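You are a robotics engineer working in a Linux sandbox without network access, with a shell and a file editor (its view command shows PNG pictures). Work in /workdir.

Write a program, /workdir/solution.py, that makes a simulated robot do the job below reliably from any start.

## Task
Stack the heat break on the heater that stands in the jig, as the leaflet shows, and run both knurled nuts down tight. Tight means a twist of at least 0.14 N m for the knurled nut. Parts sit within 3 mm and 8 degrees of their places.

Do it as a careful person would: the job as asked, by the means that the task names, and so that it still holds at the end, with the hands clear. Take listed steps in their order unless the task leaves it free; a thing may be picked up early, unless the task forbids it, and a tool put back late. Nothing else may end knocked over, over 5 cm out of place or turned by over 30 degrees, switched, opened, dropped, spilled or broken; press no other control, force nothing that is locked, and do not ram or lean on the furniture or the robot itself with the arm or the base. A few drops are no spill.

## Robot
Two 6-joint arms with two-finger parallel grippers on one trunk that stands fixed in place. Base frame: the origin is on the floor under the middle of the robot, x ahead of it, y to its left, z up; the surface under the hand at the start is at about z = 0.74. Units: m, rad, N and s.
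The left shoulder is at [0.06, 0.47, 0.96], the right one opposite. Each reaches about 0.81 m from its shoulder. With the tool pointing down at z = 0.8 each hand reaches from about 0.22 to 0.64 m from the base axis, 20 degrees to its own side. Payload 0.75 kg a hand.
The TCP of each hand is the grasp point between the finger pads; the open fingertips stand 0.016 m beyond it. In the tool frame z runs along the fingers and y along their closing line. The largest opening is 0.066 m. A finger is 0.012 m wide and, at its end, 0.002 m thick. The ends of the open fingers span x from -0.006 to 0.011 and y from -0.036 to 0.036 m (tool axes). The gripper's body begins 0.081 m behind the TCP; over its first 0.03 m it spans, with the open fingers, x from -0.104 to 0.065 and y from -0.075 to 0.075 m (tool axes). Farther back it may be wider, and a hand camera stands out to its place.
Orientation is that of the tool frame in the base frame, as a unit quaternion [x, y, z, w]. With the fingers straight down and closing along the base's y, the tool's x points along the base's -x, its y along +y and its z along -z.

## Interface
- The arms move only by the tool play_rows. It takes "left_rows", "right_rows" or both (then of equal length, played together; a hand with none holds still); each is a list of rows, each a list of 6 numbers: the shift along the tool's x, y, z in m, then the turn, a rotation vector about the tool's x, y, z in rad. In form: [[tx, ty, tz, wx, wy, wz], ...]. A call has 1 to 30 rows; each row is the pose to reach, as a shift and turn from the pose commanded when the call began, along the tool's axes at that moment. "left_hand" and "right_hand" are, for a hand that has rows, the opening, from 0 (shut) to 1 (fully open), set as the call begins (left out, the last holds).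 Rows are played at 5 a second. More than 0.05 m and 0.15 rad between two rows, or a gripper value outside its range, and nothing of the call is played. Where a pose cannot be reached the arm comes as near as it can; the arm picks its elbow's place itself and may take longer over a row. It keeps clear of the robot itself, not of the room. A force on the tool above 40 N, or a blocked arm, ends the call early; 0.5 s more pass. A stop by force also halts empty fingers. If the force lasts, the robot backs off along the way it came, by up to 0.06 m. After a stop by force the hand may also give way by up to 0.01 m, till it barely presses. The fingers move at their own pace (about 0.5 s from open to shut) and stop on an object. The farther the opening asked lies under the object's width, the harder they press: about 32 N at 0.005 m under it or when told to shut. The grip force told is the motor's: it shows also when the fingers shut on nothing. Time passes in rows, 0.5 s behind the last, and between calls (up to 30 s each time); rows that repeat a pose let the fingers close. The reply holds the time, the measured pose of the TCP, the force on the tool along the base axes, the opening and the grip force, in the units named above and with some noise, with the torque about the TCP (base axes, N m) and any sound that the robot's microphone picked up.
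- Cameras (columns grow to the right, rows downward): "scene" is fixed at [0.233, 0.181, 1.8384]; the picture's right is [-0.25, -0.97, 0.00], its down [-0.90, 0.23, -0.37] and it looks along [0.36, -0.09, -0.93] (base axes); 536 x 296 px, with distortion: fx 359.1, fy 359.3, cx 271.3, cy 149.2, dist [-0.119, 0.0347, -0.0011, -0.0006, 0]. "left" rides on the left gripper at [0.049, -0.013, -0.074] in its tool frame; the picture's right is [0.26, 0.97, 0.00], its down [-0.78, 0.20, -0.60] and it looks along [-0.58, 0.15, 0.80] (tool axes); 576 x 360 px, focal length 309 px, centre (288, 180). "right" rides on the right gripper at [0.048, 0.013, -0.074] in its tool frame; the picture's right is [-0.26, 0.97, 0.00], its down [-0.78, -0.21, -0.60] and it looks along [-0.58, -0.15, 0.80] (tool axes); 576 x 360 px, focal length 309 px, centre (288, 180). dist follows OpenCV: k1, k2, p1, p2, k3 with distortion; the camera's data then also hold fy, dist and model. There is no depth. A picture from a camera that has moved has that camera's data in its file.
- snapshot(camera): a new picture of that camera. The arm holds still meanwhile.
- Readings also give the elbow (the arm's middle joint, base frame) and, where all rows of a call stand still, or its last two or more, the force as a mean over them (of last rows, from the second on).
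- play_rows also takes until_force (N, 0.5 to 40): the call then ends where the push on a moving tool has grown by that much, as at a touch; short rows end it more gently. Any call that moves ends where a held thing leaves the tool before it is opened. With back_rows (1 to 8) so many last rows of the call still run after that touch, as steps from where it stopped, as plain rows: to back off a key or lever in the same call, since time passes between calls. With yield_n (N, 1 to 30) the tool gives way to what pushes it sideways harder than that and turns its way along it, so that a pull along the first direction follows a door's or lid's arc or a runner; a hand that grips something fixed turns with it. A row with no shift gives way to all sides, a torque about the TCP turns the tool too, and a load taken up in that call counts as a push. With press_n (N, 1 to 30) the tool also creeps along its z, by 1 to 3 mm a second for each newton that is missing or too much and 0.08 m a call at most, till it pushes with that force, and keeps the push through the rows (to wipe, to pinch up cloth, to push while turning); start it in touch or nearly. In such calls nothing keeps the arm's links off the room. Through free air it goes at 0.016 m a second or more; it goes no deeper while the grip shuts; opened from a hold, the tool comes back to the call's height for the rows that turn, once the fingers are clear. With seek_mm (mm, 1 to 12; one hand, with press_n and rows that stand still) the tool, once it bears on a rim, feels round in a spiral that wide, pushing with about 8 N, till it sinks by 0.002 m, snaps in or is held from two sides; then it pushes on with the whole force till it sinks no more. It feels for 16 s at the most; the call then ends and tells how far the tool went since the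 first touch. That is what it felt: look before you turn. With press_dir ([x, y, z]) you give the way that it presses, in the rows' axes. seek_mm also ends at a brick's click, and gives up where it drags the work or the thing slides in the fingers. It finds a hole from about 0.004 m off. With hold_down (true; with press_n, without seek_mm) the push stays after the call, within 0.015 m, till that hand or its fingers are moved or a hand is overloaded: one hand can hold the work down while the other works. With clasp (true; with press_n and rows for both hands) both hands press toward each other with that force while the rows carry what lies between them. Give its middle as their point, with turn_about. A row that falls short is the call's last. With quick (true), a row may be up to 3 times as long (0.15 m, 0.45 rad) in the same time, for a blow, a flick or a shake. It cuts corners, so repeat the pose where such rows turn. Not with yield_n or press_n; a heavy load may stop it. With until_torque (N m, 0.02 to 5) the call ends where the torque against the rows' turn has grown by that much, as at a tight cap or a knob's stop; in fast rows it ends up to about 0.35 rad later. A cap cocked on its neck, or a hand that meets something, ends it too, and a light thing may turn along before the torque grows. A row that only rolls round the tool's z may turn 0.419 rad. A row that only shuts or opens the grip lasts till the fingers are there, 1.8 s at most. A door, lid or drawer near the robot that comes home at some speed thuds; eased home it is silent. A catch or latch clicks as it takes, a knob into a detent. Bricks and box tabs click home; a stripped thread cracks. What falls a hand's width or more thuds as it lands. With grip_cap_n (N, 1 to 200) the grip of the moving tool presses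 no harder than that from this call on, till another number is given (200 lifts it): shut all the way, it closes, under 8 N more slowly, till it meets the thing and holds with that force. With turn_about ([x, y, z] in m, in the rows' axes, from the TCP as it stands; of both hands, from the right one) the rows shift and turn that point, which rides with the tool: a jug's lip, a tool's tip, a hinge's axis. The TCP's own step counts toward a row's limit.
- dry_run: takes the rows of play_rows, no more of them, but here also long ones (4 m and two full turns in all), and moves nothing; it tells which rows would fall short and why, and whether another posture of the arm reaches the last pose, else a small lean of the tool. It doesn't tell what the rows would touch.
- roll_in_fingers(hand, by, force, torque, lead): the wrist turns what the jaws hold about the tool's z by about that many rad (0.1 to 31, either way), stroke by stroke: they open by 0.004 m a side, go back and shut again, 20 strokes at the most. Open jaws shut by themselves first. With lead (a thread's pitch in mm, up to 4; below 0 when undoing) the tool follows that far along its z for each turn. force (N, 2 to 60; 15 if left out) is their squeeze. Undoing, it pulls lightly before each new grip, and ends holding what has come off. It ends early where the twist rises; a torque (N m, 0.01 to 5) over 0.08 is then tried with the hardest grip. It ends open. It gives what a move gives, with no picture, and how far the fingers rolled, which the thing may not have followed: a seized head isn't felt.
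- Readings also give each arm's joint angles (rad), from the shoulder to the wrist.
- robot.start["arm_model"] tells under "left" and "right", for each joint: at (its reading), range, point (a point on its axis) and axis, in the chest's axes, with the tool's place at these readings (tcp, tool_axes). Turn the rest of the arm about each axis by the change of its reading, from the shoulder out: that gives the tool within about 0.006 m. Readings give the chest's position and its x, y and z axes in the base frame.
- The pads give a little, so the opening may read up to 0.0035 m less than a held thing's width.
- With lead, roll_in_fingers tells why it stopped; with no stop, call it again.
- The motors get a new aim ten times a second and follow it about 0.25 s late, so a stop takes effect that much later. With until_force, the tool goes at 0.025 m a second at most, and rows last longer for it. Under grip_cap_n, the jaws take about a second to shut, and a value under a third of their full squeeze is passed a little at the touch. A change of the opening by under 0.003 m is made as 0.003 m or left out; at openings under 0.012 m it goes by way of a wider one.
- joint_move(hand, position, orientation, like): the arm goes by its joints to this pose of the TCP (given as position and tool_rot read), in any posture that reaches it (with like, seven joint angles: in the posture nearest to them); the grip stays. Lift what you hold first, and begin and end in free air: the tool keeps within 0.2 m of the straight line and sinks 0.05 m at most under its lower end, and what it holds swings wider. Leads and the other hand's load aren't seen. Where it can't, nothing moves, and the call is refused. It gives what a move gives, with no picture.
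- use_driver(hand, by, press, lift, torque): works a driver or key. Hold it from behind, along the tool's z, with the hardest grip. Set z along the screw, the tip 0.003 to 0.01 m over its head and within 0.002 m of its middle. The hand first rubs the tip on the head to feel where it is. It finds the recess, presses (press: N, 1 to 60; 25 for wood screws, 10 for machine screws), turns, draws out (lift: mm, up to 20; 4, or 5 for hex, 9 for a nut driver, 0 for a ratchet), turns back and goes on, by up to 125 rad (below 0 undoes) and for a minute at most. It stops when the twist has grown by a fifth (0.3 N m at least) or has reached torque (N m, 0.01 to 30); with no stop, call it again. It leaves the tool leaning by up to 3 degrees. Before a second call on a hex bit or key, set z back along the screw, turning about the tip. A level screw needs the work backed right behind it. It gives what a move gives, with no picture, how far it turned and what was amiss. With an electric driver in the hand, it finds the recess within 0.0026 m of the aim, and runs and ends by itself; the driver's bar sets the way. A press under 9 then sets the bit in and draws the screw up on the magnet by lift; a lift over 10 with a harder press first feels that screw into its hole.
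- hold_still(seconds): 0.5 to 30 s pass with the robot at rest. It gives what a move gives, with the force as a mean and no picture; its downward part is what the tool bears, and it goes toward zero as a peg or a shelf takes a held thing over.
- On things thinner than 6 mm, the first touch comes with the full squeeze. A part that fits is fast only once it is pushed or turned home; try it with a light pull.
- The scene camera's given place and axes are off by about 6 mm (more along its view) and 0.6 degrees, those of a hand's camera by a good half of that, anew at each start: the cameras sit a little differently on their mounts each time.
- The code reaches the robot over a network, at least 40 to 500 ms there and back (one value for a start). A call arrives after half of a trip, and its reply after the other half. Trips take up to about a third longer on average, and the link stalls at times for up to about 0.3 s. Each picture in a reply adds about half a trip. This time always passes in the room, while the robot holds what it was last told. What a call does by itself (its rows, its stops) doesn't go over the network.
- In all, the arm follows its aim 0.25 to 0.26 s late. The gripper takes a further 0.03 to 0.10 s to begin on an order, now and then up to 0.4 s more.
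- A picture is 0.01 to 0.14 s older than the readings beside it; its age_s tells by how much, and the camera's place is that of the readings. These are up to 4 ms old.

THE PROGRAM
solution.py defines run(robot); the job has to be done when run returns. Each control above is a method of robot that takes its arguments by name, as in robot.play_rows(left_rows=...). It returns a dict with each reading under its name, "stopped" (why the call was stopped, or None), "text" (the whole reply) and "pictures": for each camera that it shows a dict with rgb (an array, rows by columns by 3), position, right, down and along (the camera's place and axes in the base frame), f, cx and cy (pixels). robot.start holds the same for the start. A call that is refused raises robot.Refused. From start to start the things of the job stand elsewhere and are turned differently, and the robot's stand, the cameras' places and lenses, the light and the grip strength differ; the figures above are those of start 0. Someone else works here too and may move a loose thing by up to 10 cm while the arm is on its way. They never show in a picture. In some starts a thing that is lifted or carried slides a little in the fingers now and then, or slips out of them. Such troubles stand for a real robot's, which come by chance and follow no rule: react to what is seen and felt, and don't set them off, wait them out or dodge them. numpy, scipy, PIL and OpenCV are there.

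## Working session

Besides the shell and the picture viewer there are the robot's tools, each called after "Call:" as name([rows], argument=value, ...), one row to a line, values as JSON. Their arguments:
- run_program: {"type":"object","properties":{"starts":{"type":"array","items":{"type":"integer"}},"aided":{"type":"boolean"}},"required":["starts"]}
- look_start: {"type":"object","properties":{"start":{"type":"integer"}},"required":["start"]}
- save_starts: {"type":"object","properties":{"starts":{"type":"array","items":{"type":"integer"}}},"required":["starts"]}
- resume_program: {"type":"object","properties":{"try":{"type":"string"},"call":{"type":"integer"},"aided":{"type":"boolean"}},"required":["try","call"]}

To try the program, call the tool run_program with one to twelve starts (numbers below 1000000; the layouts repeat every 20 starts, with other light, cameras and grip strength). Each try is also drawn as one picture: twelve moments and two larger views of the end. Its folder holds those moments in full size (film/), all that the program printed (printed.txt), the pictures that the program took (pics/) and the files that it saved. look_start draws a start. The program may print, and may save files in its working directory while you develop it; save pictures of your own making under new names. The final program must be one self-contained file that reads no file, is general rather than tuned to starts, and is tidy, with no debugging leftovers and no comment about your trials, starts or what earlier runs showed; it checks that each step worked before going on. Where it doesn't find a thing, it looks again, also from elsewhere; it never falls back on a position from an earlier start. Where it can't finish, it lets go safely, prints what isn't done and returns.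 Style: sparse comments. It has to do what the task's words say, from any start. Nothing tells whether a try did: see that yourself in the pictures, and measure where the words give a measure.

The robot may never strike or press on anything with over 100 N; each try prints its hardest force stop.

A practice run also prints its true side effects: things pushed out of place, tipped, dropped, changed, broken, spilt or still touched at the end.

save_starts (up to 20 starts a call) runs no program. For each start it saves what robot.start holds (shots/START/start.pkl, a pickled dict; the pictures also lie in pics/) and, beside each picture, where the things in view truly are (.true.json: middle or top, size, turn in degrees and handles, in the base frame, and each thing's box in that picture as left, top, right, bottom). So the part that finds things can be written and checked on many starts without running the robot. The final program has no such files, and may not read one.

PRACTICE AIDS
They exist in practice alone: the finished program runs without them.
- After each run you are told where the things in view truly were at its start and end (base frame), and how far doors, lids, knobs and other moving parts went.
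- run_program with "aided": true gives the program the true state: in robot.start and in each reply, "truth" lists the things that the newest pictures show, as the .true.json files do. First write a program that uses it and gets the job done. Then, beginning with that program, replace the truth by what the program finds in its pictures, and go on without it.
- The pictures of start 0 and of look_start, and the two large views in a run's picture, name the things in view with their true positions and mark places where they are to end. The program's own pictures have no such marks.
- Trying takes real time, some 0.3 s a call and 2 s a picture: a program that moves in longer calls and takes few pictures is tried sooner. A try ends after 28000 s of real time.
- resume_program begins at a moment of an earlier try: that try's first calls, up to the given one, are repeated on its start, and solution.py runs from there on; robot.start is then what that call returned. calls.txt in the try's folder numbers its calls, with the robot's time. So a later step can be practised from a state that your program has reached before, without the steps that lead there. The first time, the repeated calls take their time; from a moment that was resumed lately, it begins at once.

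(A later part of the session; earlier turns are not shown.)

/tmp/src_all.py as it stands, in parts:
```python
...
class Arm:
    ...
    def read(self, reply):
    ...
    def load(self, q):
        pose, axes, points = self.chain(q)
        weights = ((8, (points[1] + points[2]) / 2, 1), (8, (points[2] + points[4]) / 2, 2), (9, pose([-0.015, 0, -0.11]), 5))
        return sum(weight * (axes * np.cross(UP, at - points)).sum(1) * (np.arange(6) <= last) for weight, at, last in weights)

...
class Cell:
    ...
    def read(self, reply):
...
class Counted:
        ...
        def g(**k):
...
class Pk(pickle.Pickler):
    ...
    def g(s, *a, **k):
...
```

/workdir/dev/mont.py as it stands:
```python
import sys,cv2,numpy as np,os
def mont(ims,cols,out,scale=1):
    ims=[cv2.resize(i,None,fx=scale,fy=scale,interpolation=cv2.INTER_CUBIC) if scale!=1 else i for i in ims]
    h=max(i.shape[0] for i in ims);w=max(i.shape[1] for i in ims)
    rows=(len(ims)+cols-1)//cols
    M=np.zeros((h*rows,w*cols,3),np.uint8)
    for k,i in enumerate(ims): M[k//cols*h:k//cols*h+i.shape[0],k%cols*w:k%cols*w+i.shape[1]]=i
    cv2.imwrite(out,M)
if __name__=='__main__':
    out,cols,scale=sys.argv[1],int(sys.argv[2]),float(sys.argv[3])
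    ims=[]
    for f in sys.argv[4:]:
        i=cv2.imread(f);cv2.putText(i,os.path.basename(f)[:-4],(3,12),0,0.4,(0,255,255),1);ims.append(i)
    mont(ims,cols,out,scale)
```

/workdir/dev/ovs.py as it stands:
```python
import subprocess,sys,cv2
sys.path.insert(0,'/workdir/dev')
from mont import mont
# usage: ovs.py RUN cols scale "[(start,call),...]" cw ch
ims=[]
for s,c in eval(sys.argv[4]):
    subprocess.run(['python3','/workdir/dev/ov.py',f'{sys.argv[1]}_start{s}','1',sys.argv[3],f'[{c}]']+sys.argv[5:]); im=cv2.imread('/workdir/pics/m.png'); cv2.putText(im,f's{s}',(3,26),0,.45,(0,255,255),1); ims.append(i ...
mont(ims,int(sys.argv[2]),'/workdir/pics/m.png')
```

Call:
run_program(starts=[20,21,22,23,24,25,26,27,28,29], aided=true)

```text
start 20: the program ran to its end; ended at 1675 s after 753 calls; force stops 0; side effects: none; picture: runs/021_start20/film.png
truly, at the start (base frame, m): brown fibre ring middle [0.619, 0.122, 0.763], turned -90.0 degrees; steel backing ring middle [0.619, 0.212, 0.763], turned -90.0 degrees; black fibre ring middle [0.619, -0.138, 0.763], turned -90.0 degrees; thick black collar middle [0.619, -0.228, 0.756], turned -90.0 degrees; ceramic spacer middle [0.529, 0.112, 0.757], turned -90.0 degrees; ceramic spacer middle [0.529, 0.162, 0.757], turned -90.0 degrees; ceramic spacer middle [0.474, 0.112, 0.757], turned -90.0 degrees; ceramic spacer middle [0.474, 0.162, 0.757], turned -90.0 degrees; red terminal sleeve middle [0.529, 0.217, 0.762], turned -90.0 degrees; wide washer middle [0.529, -0.128, 0.763], turned -90.0 degrees; red terminal sleeve middle [0.474, 0.217, 0.762], turned -90.0 degrees; wide washer middle [0.474, -0.128, 0.763], turned -90.0 degrees; knurled nut middle [0.529, -0.193, 0.756],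 turned -90.0 degrees; knurled nut middle [0.474, -0.193, 0.756], turned -90.0 degrees; upright heater middle [0.554, -0.008, 0.85], turned -90.0 degrees; heat break kit board middle [0.544, -0.008, 0.798], turned -90.0 degrees
truly, at the end (base frame, m): brown fibre ring middle [0.554, -0.007, 0.903], turned -91.0 degrees; steel backing ring middle [0.554, -0.007, 0.919], turned -91.0 degrees; black fibre ring middle [0.554, -0.007, 0.921], turned -91.0 degrees; thick black collar middle [0.554, -0.007, 0.928], turned -91.0 degrees; ceramic spacer middle [0.554, 0.016, 0.911], turned -46.0 degrees; wide washer middle [0.554, -0.03, 0.935], turned -129.0 degrees; red terminal sleeve middle [0.561, -0.007, 0.914], turned -48.0 degrees; wide washer middle [0.554, 0.015, 0.935], turned -65.0 degrees; knurled nut middle [0.554, -0.03, 0.942], turned -153.0 degrees; knurled nut middle [0.554, 0.015, 0.942], turned -142.0 degrees
Trying again: the ceramic spacer is not where it was.
Trying again: the nut does not come tight.

start 21: the program ran to its end; ended at 2364 s after 920 calls; force stops 0; side effects: none; picture: runs/021_start21/film.png
truly, at the start (base frame, m): brown fibre ring middle [0.619, 0.122, 0.763], turned -90.0 degrees; steel backing ring middle [0.619, 0.212, 0.763], turned -90.0 degrees; black fibre ring middle [0.619, -0.138, 0.763], turned -90.0 degrees; thick black collar middle [0.619, -0.228, 0.756], turned -90.0 degrees; ceramic spacer middle [0.529, 0.112, 0.757], turned -90.0 degrees; ceramic spacer middle [0.529, 0.162, 0.757], turned -90.0 degrees; ceramic spacer middle [0.474, 0.112, 0.757], turned -90.0 degrees; ceramic spacer middle [0.474, 0.162, 0.757], turned -90.0 degrees; red terminal sleeve middle [0.529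, 0.217, 0.762], turned -90.0 degrees; wide washer middle [0.529, -0.128, 0.763], turned -90.0 degrees; red terminal sleeve middle [0.474, 0.217, 0.762], turned -90.0 degrees; wide washer middle [0.474, -0.128, 0.763], turned -90.0 degrees; knurled nut middle [0.529, -0.193, 0.756], turned -90.0 degrees; knurled nut middle [0.474, -0.193, 0.756], turned -90.0 degrees; upright heater middle [0.554, -0.008, 0.85], turned -90.0 degrees; heat break kit board middle [0.544, -0.008, 0.798], turned -90.0 degrees
truly, at the end (base frame, m): brown fibre ring middle [0.554, -0.007, 0.903], turned -91.0 degrees; steel backing ring middle [0.554, -0.007, 0.919], turned -91.0 degrees; black fibre ring middle [0.553, -0.007, 0.921], turned -91.0 degrees; thick black collar middle [0.553, -0.007, 0.928], turned -91.0 degrees; ceramic spacer middle [0.554, 0.015, 0.911], turned -45.0 degrees; wide washer middle [0.554, -0.03, 0.935], turned -146.0 degrees; red terminal sleeve middle [0.561, -0.007, 0.914], turned -72.0 degrees; wide washer middle [0.554, 0.015, 0.935], turned -70.0 degrees; knurled nut middle [0.554, -0.03, 0.942], turned -146.0 degrees; knurled nut middle [0.554, 0.015, 0.942], turned -137.0 degrees
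Trying again: the heater is not where it was.
Trying again: the nut does not come tight.
Trying again: the nut does not come tight.
Trying again: the nut does not come tight.

start 22: the program ran to its end; ended at 1625 s after 799 calls; force stops 0; side effects: none; picture: runs/021_start22/film.png
truly, at the start (base frame, m): brown fibre ring middle [0.619, 0.122, 0.763], turned -90.0 degrees; steel backing ring middle [0.619, 0.212, 0.763], turned -90.0 degrees; black fibre ring middle [0.619, -0.138, 0.763], turned -90.0 degrees; thick black collar middle [0.619, -0.228, 0.756], turned -90.0 degrees; ceramic spacer middle [0.529, 0.112, 0.757], turned -90.0 degrees; ceramic spacer middle [0.529, 0.162, 0.757], turned -90.0 degrees; ceramic spacer middle [0.474, 0.112, 0.757], turned -90.0 degrees; ceramic spacer middle [0.474, 0.162, 0.757], turned -90.0 degrees; red terminal sleeve middle [0.529, 0.217, 0.762], turned -90.0 degrees; wide washer middle [0.529, -0.128, 0.763], turned -90.0 degrees; red terminal sleeve middle [0.474, 0.217, 0.762], turned -90.0 degrees; wide washer middle [0.474, -0.128, 0.763], turned -90.0 degrees; knurled nut middle [0.529, -0.193, 0.756], turned -90.0 degrees; knurled nut middle [0.474, -0.193, 0.756], turned -90.0 degrees; upright heater middle [0.554, -0.008, 0.85], turned -90.0 degrees; heat break kit board middle [0.544, -0.008, 0.798], turned -90.0 degrees
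truly, at the end (base frame, m): brown fibre ring middle [0.555, -0.009, 0.903], turned -91.0 degrees; steel backing ring middle [0.553, -0.009, 0.919], turned -91.0 degrees; black fibre ring middle [0.553, -0.008, 0.921], turned -91.0 degrees; thick black collar middle [0.553, -0.008, 0.928], turned -91.0 degrees; ceramic spacer middle [0.554, 0.014, 0.911], turned -46.0 degrees; wide washer middle [0.553, -0.03, 0.935], turned -158.0 degrees; red terminal sleeve middle [0.561, -0.008, 0.914], turned -71.0 degrees; wide washer middle [0.554, 0.014, 0.935], turned -70.0 degrees; knurled nut middle [0.554, -0.031, 0.942], turned -154.0 degrees; knurled nut middle [0.554, 0.014, 0.942], turned -156.0 degrees
Trying again: the nut does not come tight.

start 23: the program ran to its end; ended at 1998 s after 958 calls; force stops 0; side effects: none; picture: runs/021_start23/film.png
truly, at the start (base frame, m): brown fibre ring middle [0.619, 0.122, 0.763], turned -90.0 degrees; steel backing ring middle [0.619, 0.212, 0.763], turned -90.0 degrees; black fibre ring middle [0.619, -0.138, 0.763], turned -90.0 degrees; thick black collar middle [0.619, -0.228, 0.756], turned -90.0 degrees; ceramic spacer middle [0.529, 0.112, 0.757], turned -90.0 degrees; ceramic spacer middle [0.529, 0.162, 0.757], turned -90.0 degrees; ceramic spacer middle [0.474, 0.112, 0.757], turned -90.0 degrees; ceramic spacer middle [0.474, 0.162, 0.757], turned -90.0 degrees; red terminal sleeve middle [0.529, 0.217, 0.762], turned -90.0 degrees; wide washer middle [0.529, -0.128, 0.763], turned -90.0 degrees; red terminal sleeve middle [0.474, 0.217, 0.762], turned -90.0 degrees; wide washer middle [0.474, -0.128, 0.763], turned -90.0 degrees; knurled nut middle [0.529, -0.193, 0.756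], turned -90.0 degrees; knurled nut middle [0.474, -0.193, 0.756], turned -90.0 degrees; upright heater middle [0.554, -0.008, 0.85], turned -90.0 degrees; heat break kit board middle [0.544, -0.008, 0.798], turned -90.0 degrees
truly, at the end (base frame, m): brown fibre ring middle [0.554, -0.009, 0.903], turned -90.0 degrees; steel backing ring middle [0.554, -0.009, 0.919], turned -90.0 degrees; black fibre ring middle [0.554, -0.008, 0.921], turned -90.0 degrees; thick black collar middle [0.553, -0.009, 0.928], turned -91.0 degrees; ceramic spacer middle [0.554, 0.014, 0.911], turned -43.0 degrees; ceramic spacer middle [0.554, -0.032, 0.911], turned -162.0 degrees; wide washer middle [0.554, -0.031, 0.935], turned -138.0 degrees; red terminal sleeve middle [0.562, -0.009, 0.914], turned -57.0 degrees; wide washer middle [0.554, 0.014, 0.935], turned -70.0 degrees; knurled nut middle [0.554, -0.031, 0.946], turned -116.0 degrees; knurled nut middle [0.554, 0.014, 0.942], turned -116.0 degrees
Trying again: the nut does not come tight.
Trying again: the nut does not come tight.
Trying again: the left arm stopped: stopped in row 9 (left hand): the held thing left the tool; the commanded pose is now the measured one.
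Trying again: the nut does not come tight.
Trying again: the nut does not come tight.
Trying again: the left arm stopped: stopped in row 10 (left hand): the held thing left the tool; the commanded pose is now the measured one.
Giving up: the nut does not come tight. Not done: tighten 2 of the nuts.

start 24: the program ran to its end; ended at 1332 s after 681 calls; force stops 0; side effects: none; picture: runs/021_start24/film.png
truly, at the start (base frame, m): brown fibre ring middle [0.619, 0.122, 0.763], turned -90.0 degrees; steel backing ring middle [0.619, 0.212, 0.763], turned -90.0 degrees; black fibre ring middle [0.619, -0.138, 0.763], turned -90.0 degrees; thick black collar middle [0.619, -0.228, 0.756], turned -90.0 degrees; ceramic spacer middle [0.529, 0.112, 0.757], turned -90.0 degrees; ceramic spacer middle [0.529, 0.162, 0.757], turned -90.0 degrees; ceramic spacer middle [0.474, 0.112, 0.757], turned -90.0 degrees; ceramic spacer middle [0.474, 0.162, 0.757], turned -90.0 degrees; red terminal sleeve middle [0.529, 0.217, 0.762], turned -90.0 degrees; wide washer middle [0.529, -0.128, 0.763], turned -90.0 degrees; red terminal sleeve middle [0.474, 0.217, 0.762], turned -90.0 degrees; wide washer middle [0.474, -0.128, 0.763], turned -90.0 degrees; knurled nut middle [0.529, -0.193, 0.756], turned -90.0 degrees; knurled nut middle [0.474, -0.193, 0.756], turned -90.0 degrees; upright heater middle [0.554, -0.008, 0.85], turned -90.0 degrees; heat break kit board middle [0.544, -0.008, 0.798], turned -90.0 degrees
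truly, at the end (base frame, m): brown fibre ring middle [0.555, -0.007, 0.903], turned -89.0 degrees; steel backing ring middle [0.554, -0.009, 0.919], turned -89.0 degrees; black fibre ring middle [0.553, -0.007, 0.921], turned -90.0 degrees; thick black collar middle [0.555, -0.007, 0.927], turned -90.0 degrees; ceramic spacer middle [0.554, 0.014, 0.911], turned -44.0 degrees; ceramic spacer middle [0.532, -0.009, 0.911], turned -50.0 degrees; ceramic spacer middle [0.577, -0.008, 0.911], turned -148.0 degrees; red terminal sleeve middle [0.546, -0.008, 0.914], turned -18.0 degrees; red terminal sleeve middle [0.561, -0.008, 0.914], turned -56.0 degrees; knurled nut middle [0.554, 0.014, 0.946], turned -115.0 degrees; knurled nut middle [0.474, -0.193, 0.756], turned -90.0 degrees
Trying again: a knurled nut is not found.
Trying again: a knurled nut is not found.
Trying again: a knurled nut is not found.
Trying again: a knurled nut is not found.
Trying again: a knurled nut is not found.
Trying again: a knurled nut is not found.
Giving up: a knurled nut is not found. Not done: put on the knurled nut, tighten 2 of the nuts.

start 25: the program ran to its end; ended at 1976 s after 941 calls; force stops 0; side effects: none; picture: runs/021_start25/film.png
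truly, at the start (base frame, m): brown fibre ring middle [0.619, 0.122, 0.763], turned -90.0 degrees; steel backing ring middle [0.619, 0.212, 0.763], turned -90.0 degrees; black fibre ring middle [0.619, -0.138, 0.763], turned -90.0 degrees; thick black collar middle [0.619, -0.228, 0.756], turned -90.0 degrees; ceramic spacer middle [0.529, 0.112, 0.757], turned -90.0 degrees; ceramic spacer middle [0.529, 0.162, 0.757], turned -90.0 degrees; ceramic spacer middle [0.474, 0.112, 0.757], turned -90.0 degrees; ceramic spacer middle [0.474, 0.162, 0.757], turned -90.0 degrees; red terminal sleeve middle [0.529, 0.217, 0.762], turned -90.0 degrees; wide washer middle [0.529, -0.128, 0.763], turned -90.0 degrees; red terminal sleeve middle [0.474, 0.217, 0.762], turned -90.0 degrees; wide washer middle [0.474, -0.128, 0.763], turned -90.0 degrees; knurled nut middle [0.529, -0.193, 0.756], turned -90.0 degrees; knurled nut middle [0.474, -0.193, 0.756], turned -90.0 degrees; upright heater middle [0.554, -0.008, 0.85], turned -90.0 degrees; heat break kit board middle [0.544, -0.008, 0.798], turned -90.0 degrees
truly, at the end (base frame, m): brown fibre ring middle [0.554, -0.007, 0.903], turned -91.0 degrees; steel backing ring middle [0.553, -0.007, 0.919], turned -91.0 degrees; black fibre ring middle [0.553, -0.007, 0.921], turned -91.0 degrees; thick black collar middle [0.554, -0.007, 0.928], turned -92.0 degrees; ceramic spacer middle [0.554, 0.015, 0.911], turned -47.0 degrees; wide washer middle [0.553, -0.03, 0.935], turned -145.0 degrees; red terminal sleeve middle [0.562, -0.008, 0.914], turned -67.0 degrees; wide washer middle [0.554, 0.015, 0.935], turned -85.0 degrees; knurled nut middle [0.554, -0.03, 0.942], turned -157.0 degrees; knurled nut middle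 [0.554, 0.015, 0.942], turned -130.0 degrees
Trying again: the nut does not come tight.
Trying again: the nut does not come tight.
Trying again: the left arm stopped: stopped in row 12 (left hand): the held thing left the tool; the commanded pose is now the measured one.
Trying again: the heater is not where it was.
Trying again: the heater is not where it was.

start 26: the program ran to its end; ended at 1384 s after 612 calls; force stops 0; side effects: none; picture: runs/021_start26/film.png
truly, at the start (base frame, m): brown fibre ring middle [0.619, 0.122, 0.763], turned -90.0 degrees; steel backing ring middle [0.619, 0.212, 0.763], turned -90.0 degrees; black fibre ring middle [0.619, -0.138, 0.763], turned -90.0 degrees; thick black collar middle [0.619, -0.228, 0.756], turned -90.0 degrees; ceramic spacer middle [0.529, 0.112, 0.757], turned -90.0 degrees; ceramic spacer middle [0.529, 0.162, 0.757], turned -90.0 degrees; ceramic spacer middle [0.474, 0.112, 0.757], turned -90.0 degrees; ceramic spacer middle [0.474, 0.162, 0.757], turned -90.0 degrees; red terminal sleeve middle [0.529, 0.217, 0.762], turned -90.0 degrees; red terminal sleeve middle [0.474, 0.217, 0.762], turned -90.0 degrees; knurled nut middle [0.529, -0.193, 0.756], turned -90.0 degrees; knurled nut middle [0.474, -0.193, 0.756], turned -90.0 degrees; upright heater middle [0.554, -0.008, 0.85], turned -90.0 degrees; heat break kit board middle [0.544, -0.008, 0.798], turned -90.0 degrees
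truly, at the end (base frame, m): steel backing ring middle [0.554, -0.008, 0.919], turned -92.0 degrees; black fibre ring middle [0.553, -0.008, 0.921], turned -92.0 degrees; thick black collar middle [0.554, -0.008, 0.928], turned -92.0 degrees; red terminal sleeve middle [0.547, -0.008, 0.914], turned -42.0 degrees; wide washer middle [0.554, -0.03, 0.935], turned -162.0 degrees; red terminal sleeve middle [0.562, -0.008, 0.914], turned -110.0 degrees; wide washer middle [0.554, 0.015, 0.935], turned -68.0 degrees; knurled nut middle [0.554, -0.031, 0.942], turned -161.0 degrees; knurled nut middle [0.554, 0.014, 0.942], turned -136.0 degrees

start 27: the program ran to its end; ended at 2306 s after 1013 calls; force stops 0; side effects: none; picture: runs/021_start27/film.png
truly, at the start (base frame, m): brown fibre ring middle [0.619, 0.122, 0.763], turned -90.0 degrees; steel backing ring middle [0.619, 0.212, 0.763], turned -90.0 degrees; black fibre ring middle [0.619, -0.138, 0.763], turned -90.0 degrees; thick black collar middle [0.619, -0.228, 0.756], turned -90.0 degrees; wide washer middle [0.529, -0.128, 0.763], turned -90.0 degrees; wide washer middle [0.474, -0.128, 0.763], turned -90.0 degrees; knurled nut middle [0.529, -0.193, 0.756], turned -90.0 degrees; knurled nut middle [0.474, -0.193, 0.756], turned -90.0 degrees; small die middle [0.439, 0.769, 0.754], turned -90.0 degrees; bolt tub middle [0.524, 0.694, 0.755], turned -90.0 degrees; medium die middle [0.524, 0.769, 0.755], turned -90.0 degrees; upright heater middle [0.554, -0.008, 0.85], turned -90.0 degrees; large die middle [0.614, 0.769, 0.756], turned -90.0 degrees; heat break kit board middle [0.544, -0.008, 0.798], turned -90.0 degrees
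truly, at the end (base frame, m): brown fibre ring middle [0.554, -0.008, 0.903], turned -91.0 degrees; steel backing ring middle [0.553, -0.009, 0.919], turned -91.0 degrees; black fibre ring middle [0.554, -0.008, 0.921], turned -91.0 degrees; thick black collar middle [0.554, -0.008, 0.928], turned -91.0 degrees; ceramic spacer middle [0.555, 0.014, 0.911], turned -44.0 degrees; wide washer middle [0.554, -0.03, 0.935], turned -151.0 degrees; red terminal sleeve middle [0.561, -0.009, 0.914], turned -121.0 degrees; wide washer middle [0.554, 0.015, 0.935], turned -71.0 degrees; knurled nut middle [0.554, -0.031, 0.946], turned -116.0 degrees; knurled nut middle [0.554, 0.014, 0.942], turned 156.0 degrees
Trying again: the knurled nut slipped out of the fingers.
Trying again: the nut does not come tight.
Trying again: the nut does not come tight.
Trying again: the nut does not come tight.
Trying again: the nut does not come tight.
Trying again: the nut does not come tight.
Trying again: the nut does not come tight.
Giving up: the nut does not come tight. Not done: tighten 2 of the nuts.

start 28: the program ran to its end; ended at 2649 s after 1139 calls; force stops 0; side effects: none; picture: runs/021_start28/film.png
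truly, at the start (base frame, m): brown fibre ring middle [0.619, 0.122, 0.763], turned -90.0 degrees; steel backing ring middle [0.619, 0.212, 0.763], turned -90.0 degrees; black fibre ring middle [0.619, -0.138, 0.763], turned -90.0 degrees; thick black collar middle [0.619, -0.228, 0.756], turned -90.0 degrees; ceramic spacer middle [0.529, 0.162, 0.757], turned -90.0 degrees; ceramic spacer middle [0.474, 0.112, 0.757], turned -90.0 degrees; ceramic spacer middle [0.474, 0.162, 0.757], turned -90.0 degrees; red terminal sleeve middle [0.529, 0.217, 0.762], turned -90.0 degrees; wide washer middle [0.529, -0.128, 0.763], turned -90.0 degrees; red terminal sleeve middle [0.474, 0.217, 0.762], turned -90.0 degrees; wide washer middle [0.474, -0.128, 0.763], turned -90.0 degrees; knurled nut middle [0.529, -0.193, 0.756], turned -90.0 degrees; knurled nut middle [0.474, -0.193, 0.756], turned -90.0 degrees; small die middle [0.439, 0.769, 0.754], turned -90.0 degrees; bolt tub middle [0.524, 0.694, 0.755], turned -90.0 degrees; upright heater middle [0.554, -0.008, 0.85], turned -90.0 degrees
truly, at the end (base frame, m): brown fibre ring middle [0.553, -0.008, 0.903], turned -91.0 degrees; steel backing ring middle [0.554, -0.008, 0.919], turned -92.0 degrees; black fibre ring middle [0.553, -0.008, 0.921], turned -92.0 degrees; thick black collar middle [0.554, -0.008, 0.928], turned -92.0 degrees; ceramic spacer middle [0.554, 0.014, 0.911], turned -69.0 degrees; wide washer middle [0.554, -0.03, 0.935], turned -143.0 degrees; red terminal sleeve middle [0.562, -0.008, 0.914], turned -114.0 degrees; wide washer middle [0.554, 0.015, 0.935], turned -73.0 degrees; knurled nut middle [0.554, -0.03, 0.942], turned 176.0 degrees; knurled nut middle [0.554, 0.015, 0.942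], turned -144.0 degrees
Trying again: the ceramic spacer is not where it was.
Trying again: the nut does not come tight.
Trying again: the nut does not come tight.
Trying again: the nut does not come tight.
Trying again: the nut does not come tight.
Trying again: the nut does not come tight.
Trying again: the nut does not come tight.
Trying again: the nut does not come tight.

start 29: the program ran to its end; ended at 1956 s after 820 calls; force stops 0; side effects: none; picture: runs/021_start29/film.png
truly, at the start (base frame, m): brown fibre ring middle [0.619, 0.122, 0.763], turned -90.0 degrees; steel backing ring middle [0.619, 0.212, 0.763], turned -90.0 degrees; black fibre ring middle [0.619, -0.138, 0.763], turned -90.0 degrees; thick black collar middle [0.619, -0.228, 0.756], turned -90.0 degrees; ceramic spacer middle [0.529, 0.112, 0.757], turned -90.0 degrees; ceramic spacer middle [0.529, 0.162, 0.757], turned -90.0 degrees; ceramic spacer middle [0.474, 0.112, 0.757], turned -90.0 degrees; ceramic spacer middle [0.474, 0.162, 0.757], turned -90.0 degrees; red terminal sleeve middle [0.529, 0.217, 0.762], turned -90.0 degrees; wide washer middle [0.529, -0.128, 0.763], turned -90.0 degrees; red terminal sleeve middle [0.474, 0.217, 0.762], turned -90.0 degrees; knurled nut middle [0.529, -0.193, 0.756], turned -90.0 degrees; knurled nut middle [0.474, -0.193, 0.756], turned -90.0 degrees; upright heater middle [0.554, -0.008, 0.85], turned -90.0 degrees; heat break kit board middle [0.544, -0.008, 0.798], turned -90.0 degrees
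truly, at the end (base frame, m): brown fibre ring middle [0.554, -0.009, 0.903], turned -91.0 degrees; steel backing ring middle [0.554, -0.008, 0.919], turned -91.0 degrees; black fibre ring middle [0.554, -0.009, 0.921], turned -91.0 degrees; thick black collar middle [0.554, -0.008, 0.928], turned -91.0 degrees; wide washer middle [0.553, -0.03, 0.935], turned -143.0 degrees; red terminal sleeve middle [0.562, -0.009, 0.914], turned -112.0 degrees; wide washer middle [0.554, 0.014, 0.935], turned -70.0 degrees; knurled nut middle [0.554, 0.014, 0.942], turned 176.0 degrees; knurled nut middle [0.554, -0.031, 0.942], turned 158.0 degrees
Trying again: a knurled nut is not found.
Trying again: the nut does not come tight.
Trying again: the heater is not where it was.
Trying again: the heater is not where it was.
```

```bash
cd /workdir; grep -h END runs/021_start*/out.txt; cat > dev/tw.py <<'E'
import sys,glob,re,numpy as np
for f in sorted(glob.glob(f'/workdir/runs/{sys.argv[1]}/out.txt')):
    print(f.split('/')[-2]); cur=[]; n=0
    def flush():
        global cur,n
        if cur and n<int(sys.argv[2]):
            fr=[c[1] for c in cur if c[0]<20]; hd=[c for c in cur if c[0]>20]
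            print('  call',cur[0][3],'span',cur[0][4],'free n%d'%len(fr),*(np.percentile(fr,[10,50,90]).round(2) if fr else ''),'| hard',' '.join('%d'%round(c[1]*100) for c in hd),'F',np.median([c[2] for c in hd]).round() if hd else '')
        n+=bool(cur); cur=[]
    for l in open(f):
        if l.startswith('STEP'): flush()
        if ' stroke ' in l and '[' in l:
            w=l.split(); g=re.findall(r'\[([^\]]*)\]',l); cur.append((float(w[3]),float(g[1].split()[2]),float(w[-1]),w[0],w[2]))
    flush()
E
python3 dev/tw.py '021_start*' 4
```

```text
END 753 t 1674.60 real 5030
END 920 t 2363.40 real 6769
END 799 t 1624.90 real 4568
END 958 t 1998.30 real 5451
END 681 t 1332.40 real 1825
END 941 t 1976.20 real 5659
END 612 t 1384.20 real 3661
END 1013 t 2306.10 real 6476
END 1139 t 2648.90 real 7315
END 820 t 1955.80 real 5017
021_start20
  call 512 span 46 free n16 0.06 0.1 0.12 | hard 5 12 12 11 11 9 11 17 24 16 7 4 2 2 12 11 F 33.0
  call 626 span 46 free n0 | hard 11 14 16 20 15 19 21 22 23 26 28 27 F 33.0
  call 667 span 46 free n18 0.04 0.07 0.11 | hard 9 8 8 6 12 24 33 F 33.0
  call 738 span 46 free n0 | hard 32 28 29 F 33.0
021_start21
  call 445 span 42 free n20 0.06 0.08 0.11 | hard 9 8 -2 6 8 22 24 F 28.0
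  call 542 span 44 free n0 | hard 25 20 18 7 12 1 3 3 5 5 6 5 6 8 7 8 F 28.0
  call 616 span 44 free n0 | hard -2 7 6 3 6 5 5 7 5 8 10 7 8 9 10 8 F 28.0
  call 690 span 44 free n0 | hard 6 9 9 3 11 11 14 6 7 6 6 0 10 5 8 8 F 28.0
021_start22
  call 558 span 46 free n18 0.02 0.08 0.11 | hard 8 9 10 8 13 14 30 29 F 33.0
  call 632 span 46 free n16 0.04 0.09 0.11 | hard 11 14 10 5 8 9 12 21 30 26 F 33.0
  call 707 span 46 free n0 | hard 13 16 18 20 17 23 19 10 13 19 17 17 14 11 15 12 F 33.0
  call 781 span 46 free n0 | hard 5 31 23 26 F 33.0
021_start23
  call 508 span 42 free n18 0.05 0.08 0.12 | hard 10 6 10 11 11 16 28 21 13 4 11 12 7 7 6 5 F 27.0
  call 627 span 42 free n0 | hard 5 3 5 6 8 1 5 9 7 7 5 2 5 6 5 9 F 23.0
  call 701 span 42 free n0 | hard -5 F 0.0
  call 729 span 42 free n0 | hard 22 9 10 5 7 4 13 11 9 8 9 12 14 9 9 12 F 27.0
021_start24
021_start25
  call 508 span 44 free n18 -0.0 0.06 0.11 | hard 7 8 8 10 9 17 11 6 10 11 14 14 17 20 14 21 F 33.0
  call 627 span 44 free n0 | hard 19 19 17 19 18 25 17 20 21 21 20 21 13 17 21 23 F 33.0
  call 701 span 44 free n0 | hard 21 17 17 F 33.0
  call 735 span 44 free n0 | hard 23 13 23 17 24 23 24 F 33.0
021_start26
  call 434 span 46 free n18 0.05 0.09 0.13 | hard 8 11 13 11 11 17 18 14 17 19 20 29 30 F 33.0
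  call 523 span 46 free n18 0.01 0.1 0.12 | hard 11 14 11 8 8 25 32 28 F 33.0
  call 597 span 46 free n0 | hard 27 30 28 F 33.0
021_start27
  call 476 span 46 free n16 0.06 0.1 0.14 | hard 12 11 6 12 9 12 7 14 25 19 22 25 21 22 26 31 F 23.0
  call 590 span 46 free n0 | hard 29 22 25 24 23 25 21 22 23 22 21 10 22 18 24 18 F 23.0
  call 664 span 46 free n0 | hard 27 21 17 19 22 23 22 22 20 18 15 17 20 20 20 18 F 23.0
  call 738 span 46 free n0 | hard 21 16 18 17 18 20 20 14 18 20 17 22 15 16 15 15 F 23.0
021_start28
  call 460 span 44 free n14 0.03 0.08 0.11 | hard 13 11 13 10 6 12 10 8 8 17 30 18 11 13 7 4 F 33.0
  call 569 span 46 free n0 | hard 12 6 3 5 5 -3 4 10 5 6 5 5 9 9 11 2 F 33.0
  call 643 span 46 free n0 | hard 10 10 4 8 12 9 5 10 9 11 6 12 11 10 13 10 F 33.0
  call 717 span 46 free n0 | hard 16 8 12 12 7 12 9 7 12 10 13 10 13 13 14 14 F 33.0
021_start29
  call 508 span 44 free n18 -0.04 0.07 0.09 | hard 6 4 10 11 9 17 23 28 21 21 15 10 6 4 6 8 F 27.0
  call 627 span 46 free n0 | hard 5 9 12 16 13 14 21 23 21 23 18 16 29 30 F 33.0
  call 674 span 46 free n4 0.08 0.1 0.12 | hard  F 
  call 710 span 46 free n14 0.01 0.1 0.13 | hard 10 F 26.0
```

```bash
cd /workdir && grep -h '!call\|!refused' runs/021_start*/out.txt | sed 's/right joints allow.*//; s/left joints allow.*//' | cut -c1-160 | sed 's/[0-9]\+/N/g' | sort | uniq -c; grep -il 'crack\|strip' runs/021_start*/*.txt; ls runs/021_start28; awk '/^STEP 45[0-9] tighten/{f=1} f' runs/021_start28/out.txt | head -58 | cut -c1-150
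```

```text
      3   !call N play_rows stopped in row N (left hand): the held thing left the tool; the commanded pose is now the measured one 
      1   !call N play_rows stopped in row N (right hand): the held thing left the tool; the commanded pose is now the measured one 
calls.txt
dbg.pkl
film
film.png
out.txt
pics
printed.txt
solution.py
STEP 454 tighten 14 knurled nut t 869.80 real 1399
  458 sight_nut 0.88 0.84 37.70 T 0.6 -0.9 -0.4 y-69.0 t0
  460 stroke 44 12 [-10. 5.7 0.4] [ 0.01 -0.08 0.11] 18.00 9.60
  462 stroke 44 12 [-8.5 4. 0.4] [ 0.05 -0.13 0.09] 18.00 9.80
  464 sight_nut 0.74 0.93 37.40 T 0.6 0.1 -0.0 y116.0 t0
  465 stroke 44 12 [-4.5 2.5 0.1] [ 0.03 -0.05 0.03] 18.00 9.50
  467 stroke 44 12 [-8.4 4.7 0.8] [ 0.07 -0.09 0.08] 18.00 9.90
  469 sight_nut 0.70 0.92 37.20 T 0.6 0.1 0.2 y-63.0 t0
  470 stroke 44 12 [-8.3 4.1 -1.3] [ 0.01 -0.15 0.08] 18.30 10.30
  472 stroke 44 12 [-8.4 4.6 1.4] [ 0.02 -0.11 0.1 ] 18.00 9.50
  474 sight_nut 0.73 0.90 36.60 T 0.6 0.1 -0.3 y117.0 t0
  475 stroke 44 12 [-8.6 3.7 -0.3] [-0.02 -0.13 0.05] 18.00 9.90
  477 stroke 44 12 [-7.2 2.6 -0.7] [ 0.04 -0.12 0.11] 18.00 9.60
  479 sight_nut 0.73 0.94 36.30 T 0.6 0.1 0.1 y-63.0 t0
  480 stroke 44 12 [-9.7 4.8 0.3] [-0.07 -0.12 0.03] 18.00 9.40
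  482 stroke 44 12 [-8.2 4.9 0.3] [ 0.07 -0.15 0.11] 18.00 10.30
  484 sight_nut 0.73 0.89 35.50 T 0.6 0.1 0.8 y117.0 t0
  485 stroke 44 12 [-8.4 5.4 0.4] [-0.1 -0.08 0.07] 18.30 9.30
  487 stroke 44 12 [-7.5 4.2 -0.9] [ 0.01 -0.08 0.14] 18.00 9.80
  489 sight_nut 0.73 0.93 35.10 T 0.6 0.1 0.2 y-63.0 t0
  490 stroke 44 12 [-7.3 4.3 0.7] [ 0.06 -0.03 0.11] 18.00 10.30
  492 stroke 44 12 [ 0.5 -0.4 0.4] [ 0.07 0.15 -0.01] 18.00 9.80
  494 sight_nut 0.65 0.89 34.70 T 0.6 0.1 0.6 y116.0 t0
  495 stroke 44 34 [-8.2 4.5 -0.7] [-0.02 -0.22 0.13] 17.60 33.20
  497 sight_nut 0.64 0.94 34.60 T 0.6 -0.9 0.7 y27.0 t0
  498 stroke 44 34 [-8. 5. 0.2] [ 0.03 -0.27 0.11] 17.60 33.30
  500 sight_nut 0.63 0.93 34.40 T 0.6 -0.9 1.0 y-64.0 t0
  501 stroke 44 34 [-10.4 5.9 0.3] [-0.02 -0.15 0.13] 17.60 33.20
  503 sight_nut 0.72 0.94 34.40 T 0.2 -0.9 -0.1 y-154.0 t0
  504 stroke 44 34 [-8.8 6.2 0.3] [-0.1 -0.08 0.1 ] 17.60 32.80
  506 sight_nut 0.72 0.94 34.40 T 0.6 -0.9 -0.1 y116.0 t0
  507 stroke 44 34 [-11.8 7.1 -0.8] [-0.05 -0.08 0.06] 17.60 32.80
  509 sight_nut 0.66 0.93 34.00 T 0.6 -0.9 0.4 y26.0 t0
  510 stroke 44 34 [-8.8 4.6 0. ] [ 0.01 -0.22 0.12] 17.60 32.90
  512 sight_nut 0.68 0.90 33.90 T 0.6 -0.9 0.5 y-63.0 t0
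  513 stroke 44 34 [-9. 5.3 -0.3] [0.18 0. 0.1 ] 17.60 33.40
  515 sight_nut 0.64 0.91 33.60 T 0.6 -0.9 0.7 y-154.0 t0
  516 stroke 44 34 [-9.2 5.6 -0.4] [-0.02 -0.08 0.08] 17.60 33.10
  518 sight_nut 0.68 0.91 33.40 T 0.6 -0.9 0.9 y117.0 t0
  519 stroke 44 34 [-9.8 5.8 0.5] [ 0.07 -0.09 0.08] 17.60 33.50
  521 sight_nut 0.65 0.91 33.30 T 0.6 -0.9 0.1 y26.0 t0
  522 stroke 44 34 [-8.9 4.7 1.1] [-0.02 -0.17 0.17] 17.60 32.90
  524 sight_nut 0.74 0.89 33.30 T 0.2 -0.9 0.0 y-63.0 t0
  525 stroke 44 34 [-7.7 4.3 -0.4] [-0.01 -0.02 0.3 ] 17.80 32.80
  527 sight_nut 0.66 0.92 33.30 T 0.2 -0.9 0.1 y-105.0 t0
  528 stroke 44 34 [-7.7 4.2 -0.2] [ 0.03 -0.13 0.18] 17.60 33.20
  530 sight_nut 0.70 0.88 33.30 T 0.2 -0.9 0.0 y-111.0 t0
  531 stroke 44 34 [-8.9 4.7 -0.7] [-0.02 -0.09 0.11] 17.60 33.10
  533 sight_nut 0.68 0.91 33.30 T 0.2 -0.9 0.1 y-112.0 t0
  534 stroke 44 34 [-8.6 4.7 -0.9] [ 0.05 -0.12 0.13] 17.80 32.70
  536 sight_nut 0.65 0.91 33.30 T 0.6 -0.9 0.0 y-113.0 t0
  537 stroke 44 34 [-7.9 4.9 -0.4] [ 0.04 -0.18 0.07] 17.80 33.20
  539 sight_nut 0.73 0.89 33.30 T 0.6 -0.9 0.0 y-113.0 t0
  540 stroke 44 34 [-8. 5.7 -0.1] [ 0.03 -0.15 0.04] 17.80 33.00
  542 sight_nut 0.70 0.88 33.40 T 0.6 -0.9 -0.0 y-113.0 t0
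PRINT 543 Trying again: the nut does not come tight.
  565 take_stock found 0 of 0 []
STEP 565 tighten 14 knurled nut t 1150.00 real 2614
```

```bash
cd /workdir && cat > dev/tw2.py <<'E'
import sys,glob,re,numpy as np
import matplotlib; matplotlib.use('Agg')
E
python3 -c "import matplotlib" 2>&1; cat > dev/tw2.py <<'E'
import sys,glob,re,numpy as np,pickle
A=[]
for f in sorted(glob.glob(f'/workdir/runs/{sys.argv[1]}/out.txt')):
    L=open(f).read().split('\n'); out=[]; cur=[]
    for l,m in zip(L,L[1:]+['']):
        if l.startswith(('STEP','END')) and cur:
            out.append('%s:%s..%d(n%d)'%('LR'[cur[0][3]<0],','.join('%d'%c[0] for c in [c for c,d in zip(cur,cur[1:]+cur[-1:]) if abs((c[0]-d[0]+180)%360-180)<75][:3]),cur[-1][0],len(cur))); cur=[]
        if ' stroke ' in l and '[' in l and float(l.split()[3])>20 and re.search(r' y(-?\d+)',m):
            w=l.split(); g=re.findall(r'\[([^\]]*)\]',l); y=float(re.search(r' y(-?\d+)',m)[1]); F=[float(x) for x in g[0].split()]
            side=1 if F[1]*F[0]<0 else -1
            if cur and abs(cur[-1][0]-y)<6: A.append((y,float(g[1].split()[2]),float(w[-1]),float(w[-2])))
            cur.append((y,0,0,side))
    print(f.split('/')[-2][4:],*out)
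A=np.array(A)
for lo,hi in((20,25),(25,30),(30,35)):
    B=A[(A[:,2]>lo)&(A[:,2]<hi)]; print(lo,len(B),np.percentile(B[:,1],[2,25,50,75,90,98]).round(2),'gap',np.percentile(B[:,3],[2,50,98]))
D=pickle.load(open('/workdir/runs/021_start26/dbg.pkl','rb')); t=list(D['truth'].values())[-1]; print([x for x in t if 'nut' in x['name']][:1])
E
python3 dev/tw2.py '021_start*'
```

```text
Traceback (most recent call last):
  File "<string>", line 1, in <module>
    import matplotlib
ModuleNotFoundError: No module named 'matplotlib'
start20 L:-65,-110,-113..-122(n16) L:-124,-125,-126..-137(n12) R:-115,-153..-153(n7) L:-139,-140,-142..-142(n3)
start21 L:-125,-97,-105..-105(n7) L:-107,-109,-110..-115(n16) L:-115,-116,-115..-117(n16) L:-117,-117,-118..-119(n16) L:-120,-121,-122..-134(n16) R:-115,-146,-147..-146(n11) L:-135,-136,-137..-137(n3)
start22 L:-111,-152,-156..-156(n8) R:-116,-153,-154..-154(n10) L:-157,-157,-157..-159(n16) L:-153,-156,-156..-156(n4)
start23 L:-58,-101,-107..-112(n16) L:-112,-113,-112..-113(n16) L:-113,-113,-113..-114(n16) L:-115,-115,-115..-115(n16) L:-115,-115,-115..-116(n16)
start24
start25 L:-62,-112,-118..-128(n16) L:-128,-127,-128..-129(n16) L:-130,-129..-129(n2) L:-130,-129,-129..-130(n7) R:-117,-150,-155..-157(n9) L:-129,-129,-129..-130(n15)
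start26 L:-68,-120,-122..-131(n13) R:-117,-161,-161..-161(n8) L:-132,-134,-136..-136(n3)
start27 L:-153,175,173..164(n16) L:162,161,160..159(n16) L:159,159,158..158(n16) L:158,158,158..158(n16) L:158,158,158..157(n16) L:157,158,158..157(n16) L:157,157,157..156(n16)
start28 L:-63,-105,-111..-113(n16) L:-115,-119,-118..-120(n16) L:-120,-120,-120..-122(n16) L:-122,-122,-122..-123(n16) L:-123,-123,-123..-130(n16) L:-131,-132,-133..-140(n8) R:-117,-156,-158..-174(n16) R:-176,-177,-178..176(n16) R:176,176,176..176(n9) L:-141,-142,-144..-144(n3)
start29 L:-108,-145,-150..-162(n16) L:-164,-165,-167..178(n14) R:-74..-74(n1) R:-162,173,173..158(n7) L:177,176,176..176(n3)
20 118 [0.05 0.13 0.17 0.2  0.22 0.25] gap [17.8 17.8 18.5]
25 121 [0.01 0.07 0.1  0.13 0.2  0.27] gap [17.74 18.4  18.9 ]
30 220 [0.02 0.11 0.17 0.22 0.26 0.32] gap [17.638 18.5   18.9  ]
[{'name': 'knurled nut', 'centre': [0.554, -0.031, 0.942], 'size': [0.02, 0.02, 0.013], 'yaw': -161.0, 'tilt': 0, 'foot_top_z': [0.936, 0.949]}]
```

```bash
cd /workdir; for s in 21 25 29; do grep -B2 'heater is not' runs/021_start$s/out.txt | grep -v '^--' | cut -c1-140; done; grep -h take_stock runs/021_start*/out.txt | grep -v 'of 0' | cut -c1-60 | awk '$4!=$6'; python3 dev/stat.py 021
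```

```text
  513 stroke 42 34 [-8.1 3.7 -0.2] [-0.02 -0.01 0.24] 17.60 27.60
  515 sight_nut 0.53 0.55 30.90 T -5.1 -0.0 2.4 y-105.0 t0
PRINT 516 Trying again: the heater is not where it was.
  763 stroke 46 12 [-4.7 -7.3 0.6] [0.05 0.02 0.1 ] 18.20 9.60
  765 sight_nut 0.55 0.55 37.70 T 0.9 -0.0 -0.4 y64.0 t0
PRINT 766 Trying again: the heater is not where it was.
  794 stroke 46 12 [-5.7 -9.4 0.6] [0.11 0.03 0.12] 18.20 9.90
  796 sight_nut 0.54 0.55 37.10 T 0.8 -0.4 0.2 y-117.0 t0
PRINT 797 Trying again: the heater is not where it was.
  681 stroke 46 12 [-5.9 -8.7 0.5] [ 0.04 -0.08 0.13] 18.00 10.10
  683 sight_nut 0.54 0.55 37.80 T 0.7 -0.7 -0.5 y-162.0 t0
PRINT 684 Trying again: the heater is not where it was.
  745 stroke 46 34 [-4.9 -6.2 -0.2] [0.22 0.04 0.1 ] 17.70 26.50
  747 sight_nut 0.54 0.54 34.70 T 0.8 1.2 -0.3 y-74.0 t0
PRINT 748 Trying again: the heater is not where it was.
  42 take_stock found 13 of 14 
  462 take_stock found 0 of 1 []
  505 take_stock found 0 of 1 []
  548 take_stock found 0 of 1 []
  591 take_stock found 0 of 1 []
  634 take_stock found 0 of 1 []
  677 take_stock found 0 of 1 []
  48 take_stock found 13 of 14 
0 red looks 3.2 max 4 H .48/.88 load .82/.87 .91/.98 pin .85/.97 z 0.0-0.2 lean 0.5 part 0.85 gap 8.5 8.9
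1 red looks 4.6 max 18 H .87/.87 load .80/.85 .89/1.00 pin .95/.98 z 0.1-0.2 lean 0.5 part 0.82 gap 8.5 8.8
2 brown looks 3.5 max 7 H .74/.81 load .38/.87 .99/.96 pin .85/.90 z 0.1-0.1 lean 0.2 part 0.92 gap 52.8 53.1
3 ceramic looks 3.3 max 6 H .80/.82 load .68/.78 .87/.98 pin .93/.96 z 1.8-2.0 lean 0.8 part 0.79 gap 10.9 11.1
4 ceramic looks 3.5 max 6 H .00/.81 load .71/.62 .87/.97 pin .76/.88 z 1.8-2.0 lean 0.7 part 0.73 gap 10.7 11.5
5 ceramic looks 3.8 max 6 H .86/.82 load .71/.86 .89/.97 pin .96/.84 z 1.9-1.9 lean 0.4 part 0.72 gap 10.7 11.7
6 ceramic looks 3.9 max 9 H .83/.84 load .77/.85 .86/.98 pin .96/.84 z 1.9-2.0 lean 1.0 part 0.74 gap 11.0 11.8
7 steel looks 3.0 max 3 H .77/.79 load .58/.77 .96/.87 pin .83/.87 z 16.0-16.2 lean 0.4 part 0.84 gap 56.1 56.4
8 black looks 3.0 max 3 H .76/.81 load .83/.64 .94/.70 pin .66/.77 z 17.6-17.8 lean 0.7 part 0.85 gap 52.8 53.3
9 black looks 3.5 max 6 H .63/.76 load .79/.88 .96/.91 pin .75/.72 z 19.4-19.7 lean 0.3 part 0.9 gap 56.1 56.3
10 washer looks 4.4 max 9 H .59/.77 load .67/.78 .89/.87 pin .80/.87 z 31.4-31.9 lean 1.2 part 0.75 gap 14.2 14.4
11 washer looks 4.9 max 12 H .59/.74 load .61/.79 .89/.97 pin .73/.96 z 31.7-32.0 lean 0.7 part 0.6 gap 15.0 15.4
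12 knurled looks 4.5 max 12 H .55/.72 load .73/.92 .87/.97 pin .89/.95 z 37.9-38.3 lean 1.3 part 0.85 gap 17.8 18.3
13 knurled looks 4.9 max 9 H .64/.74 load .72/.95 .88/1.00 pin .87/.95 z 38.2-38.5 lean 1.1 part 0.88 gap 17.8 18.1
```

```bash
cd /workdir && python3 dev/ovs.py 021 2 2.2 "[(21,513),(21,516),(25,766),(29,684)]" 300 230; sed -n '/ 500 stroke/,/^PRINT 516/p' runs/021_start21/out.txt | cut -c1-120 | tail -12; grep -B12 '^PRINT 516' runs/021_start21/out.txt | grep sight_nut
```

```text
  500 sight_nut 0.76 0.92 34.20 T 0.1 -0.5 0.1 y-125.0 t0
  503 sight_nut 0.77 0.92 34.00 T 0.1 0.5 0.4 y162.0 t0
  506 sight_nut 0.72 0.91 33.80 T 0.1 0.5 -0.4 y76.0 t0
  509 sight_nut 0.75 0.90 33.70 T 0.1 0.5 -0.4 y-14.0 t0
  512 sight_nut 0.75 0.90 33.80 T -0.4 0.5 -0.4 y-97.0 t0
  515 sight_nut 0.53 0.55 30.90 T -5.1 -0.0 2.4 y-105.0 t0
```

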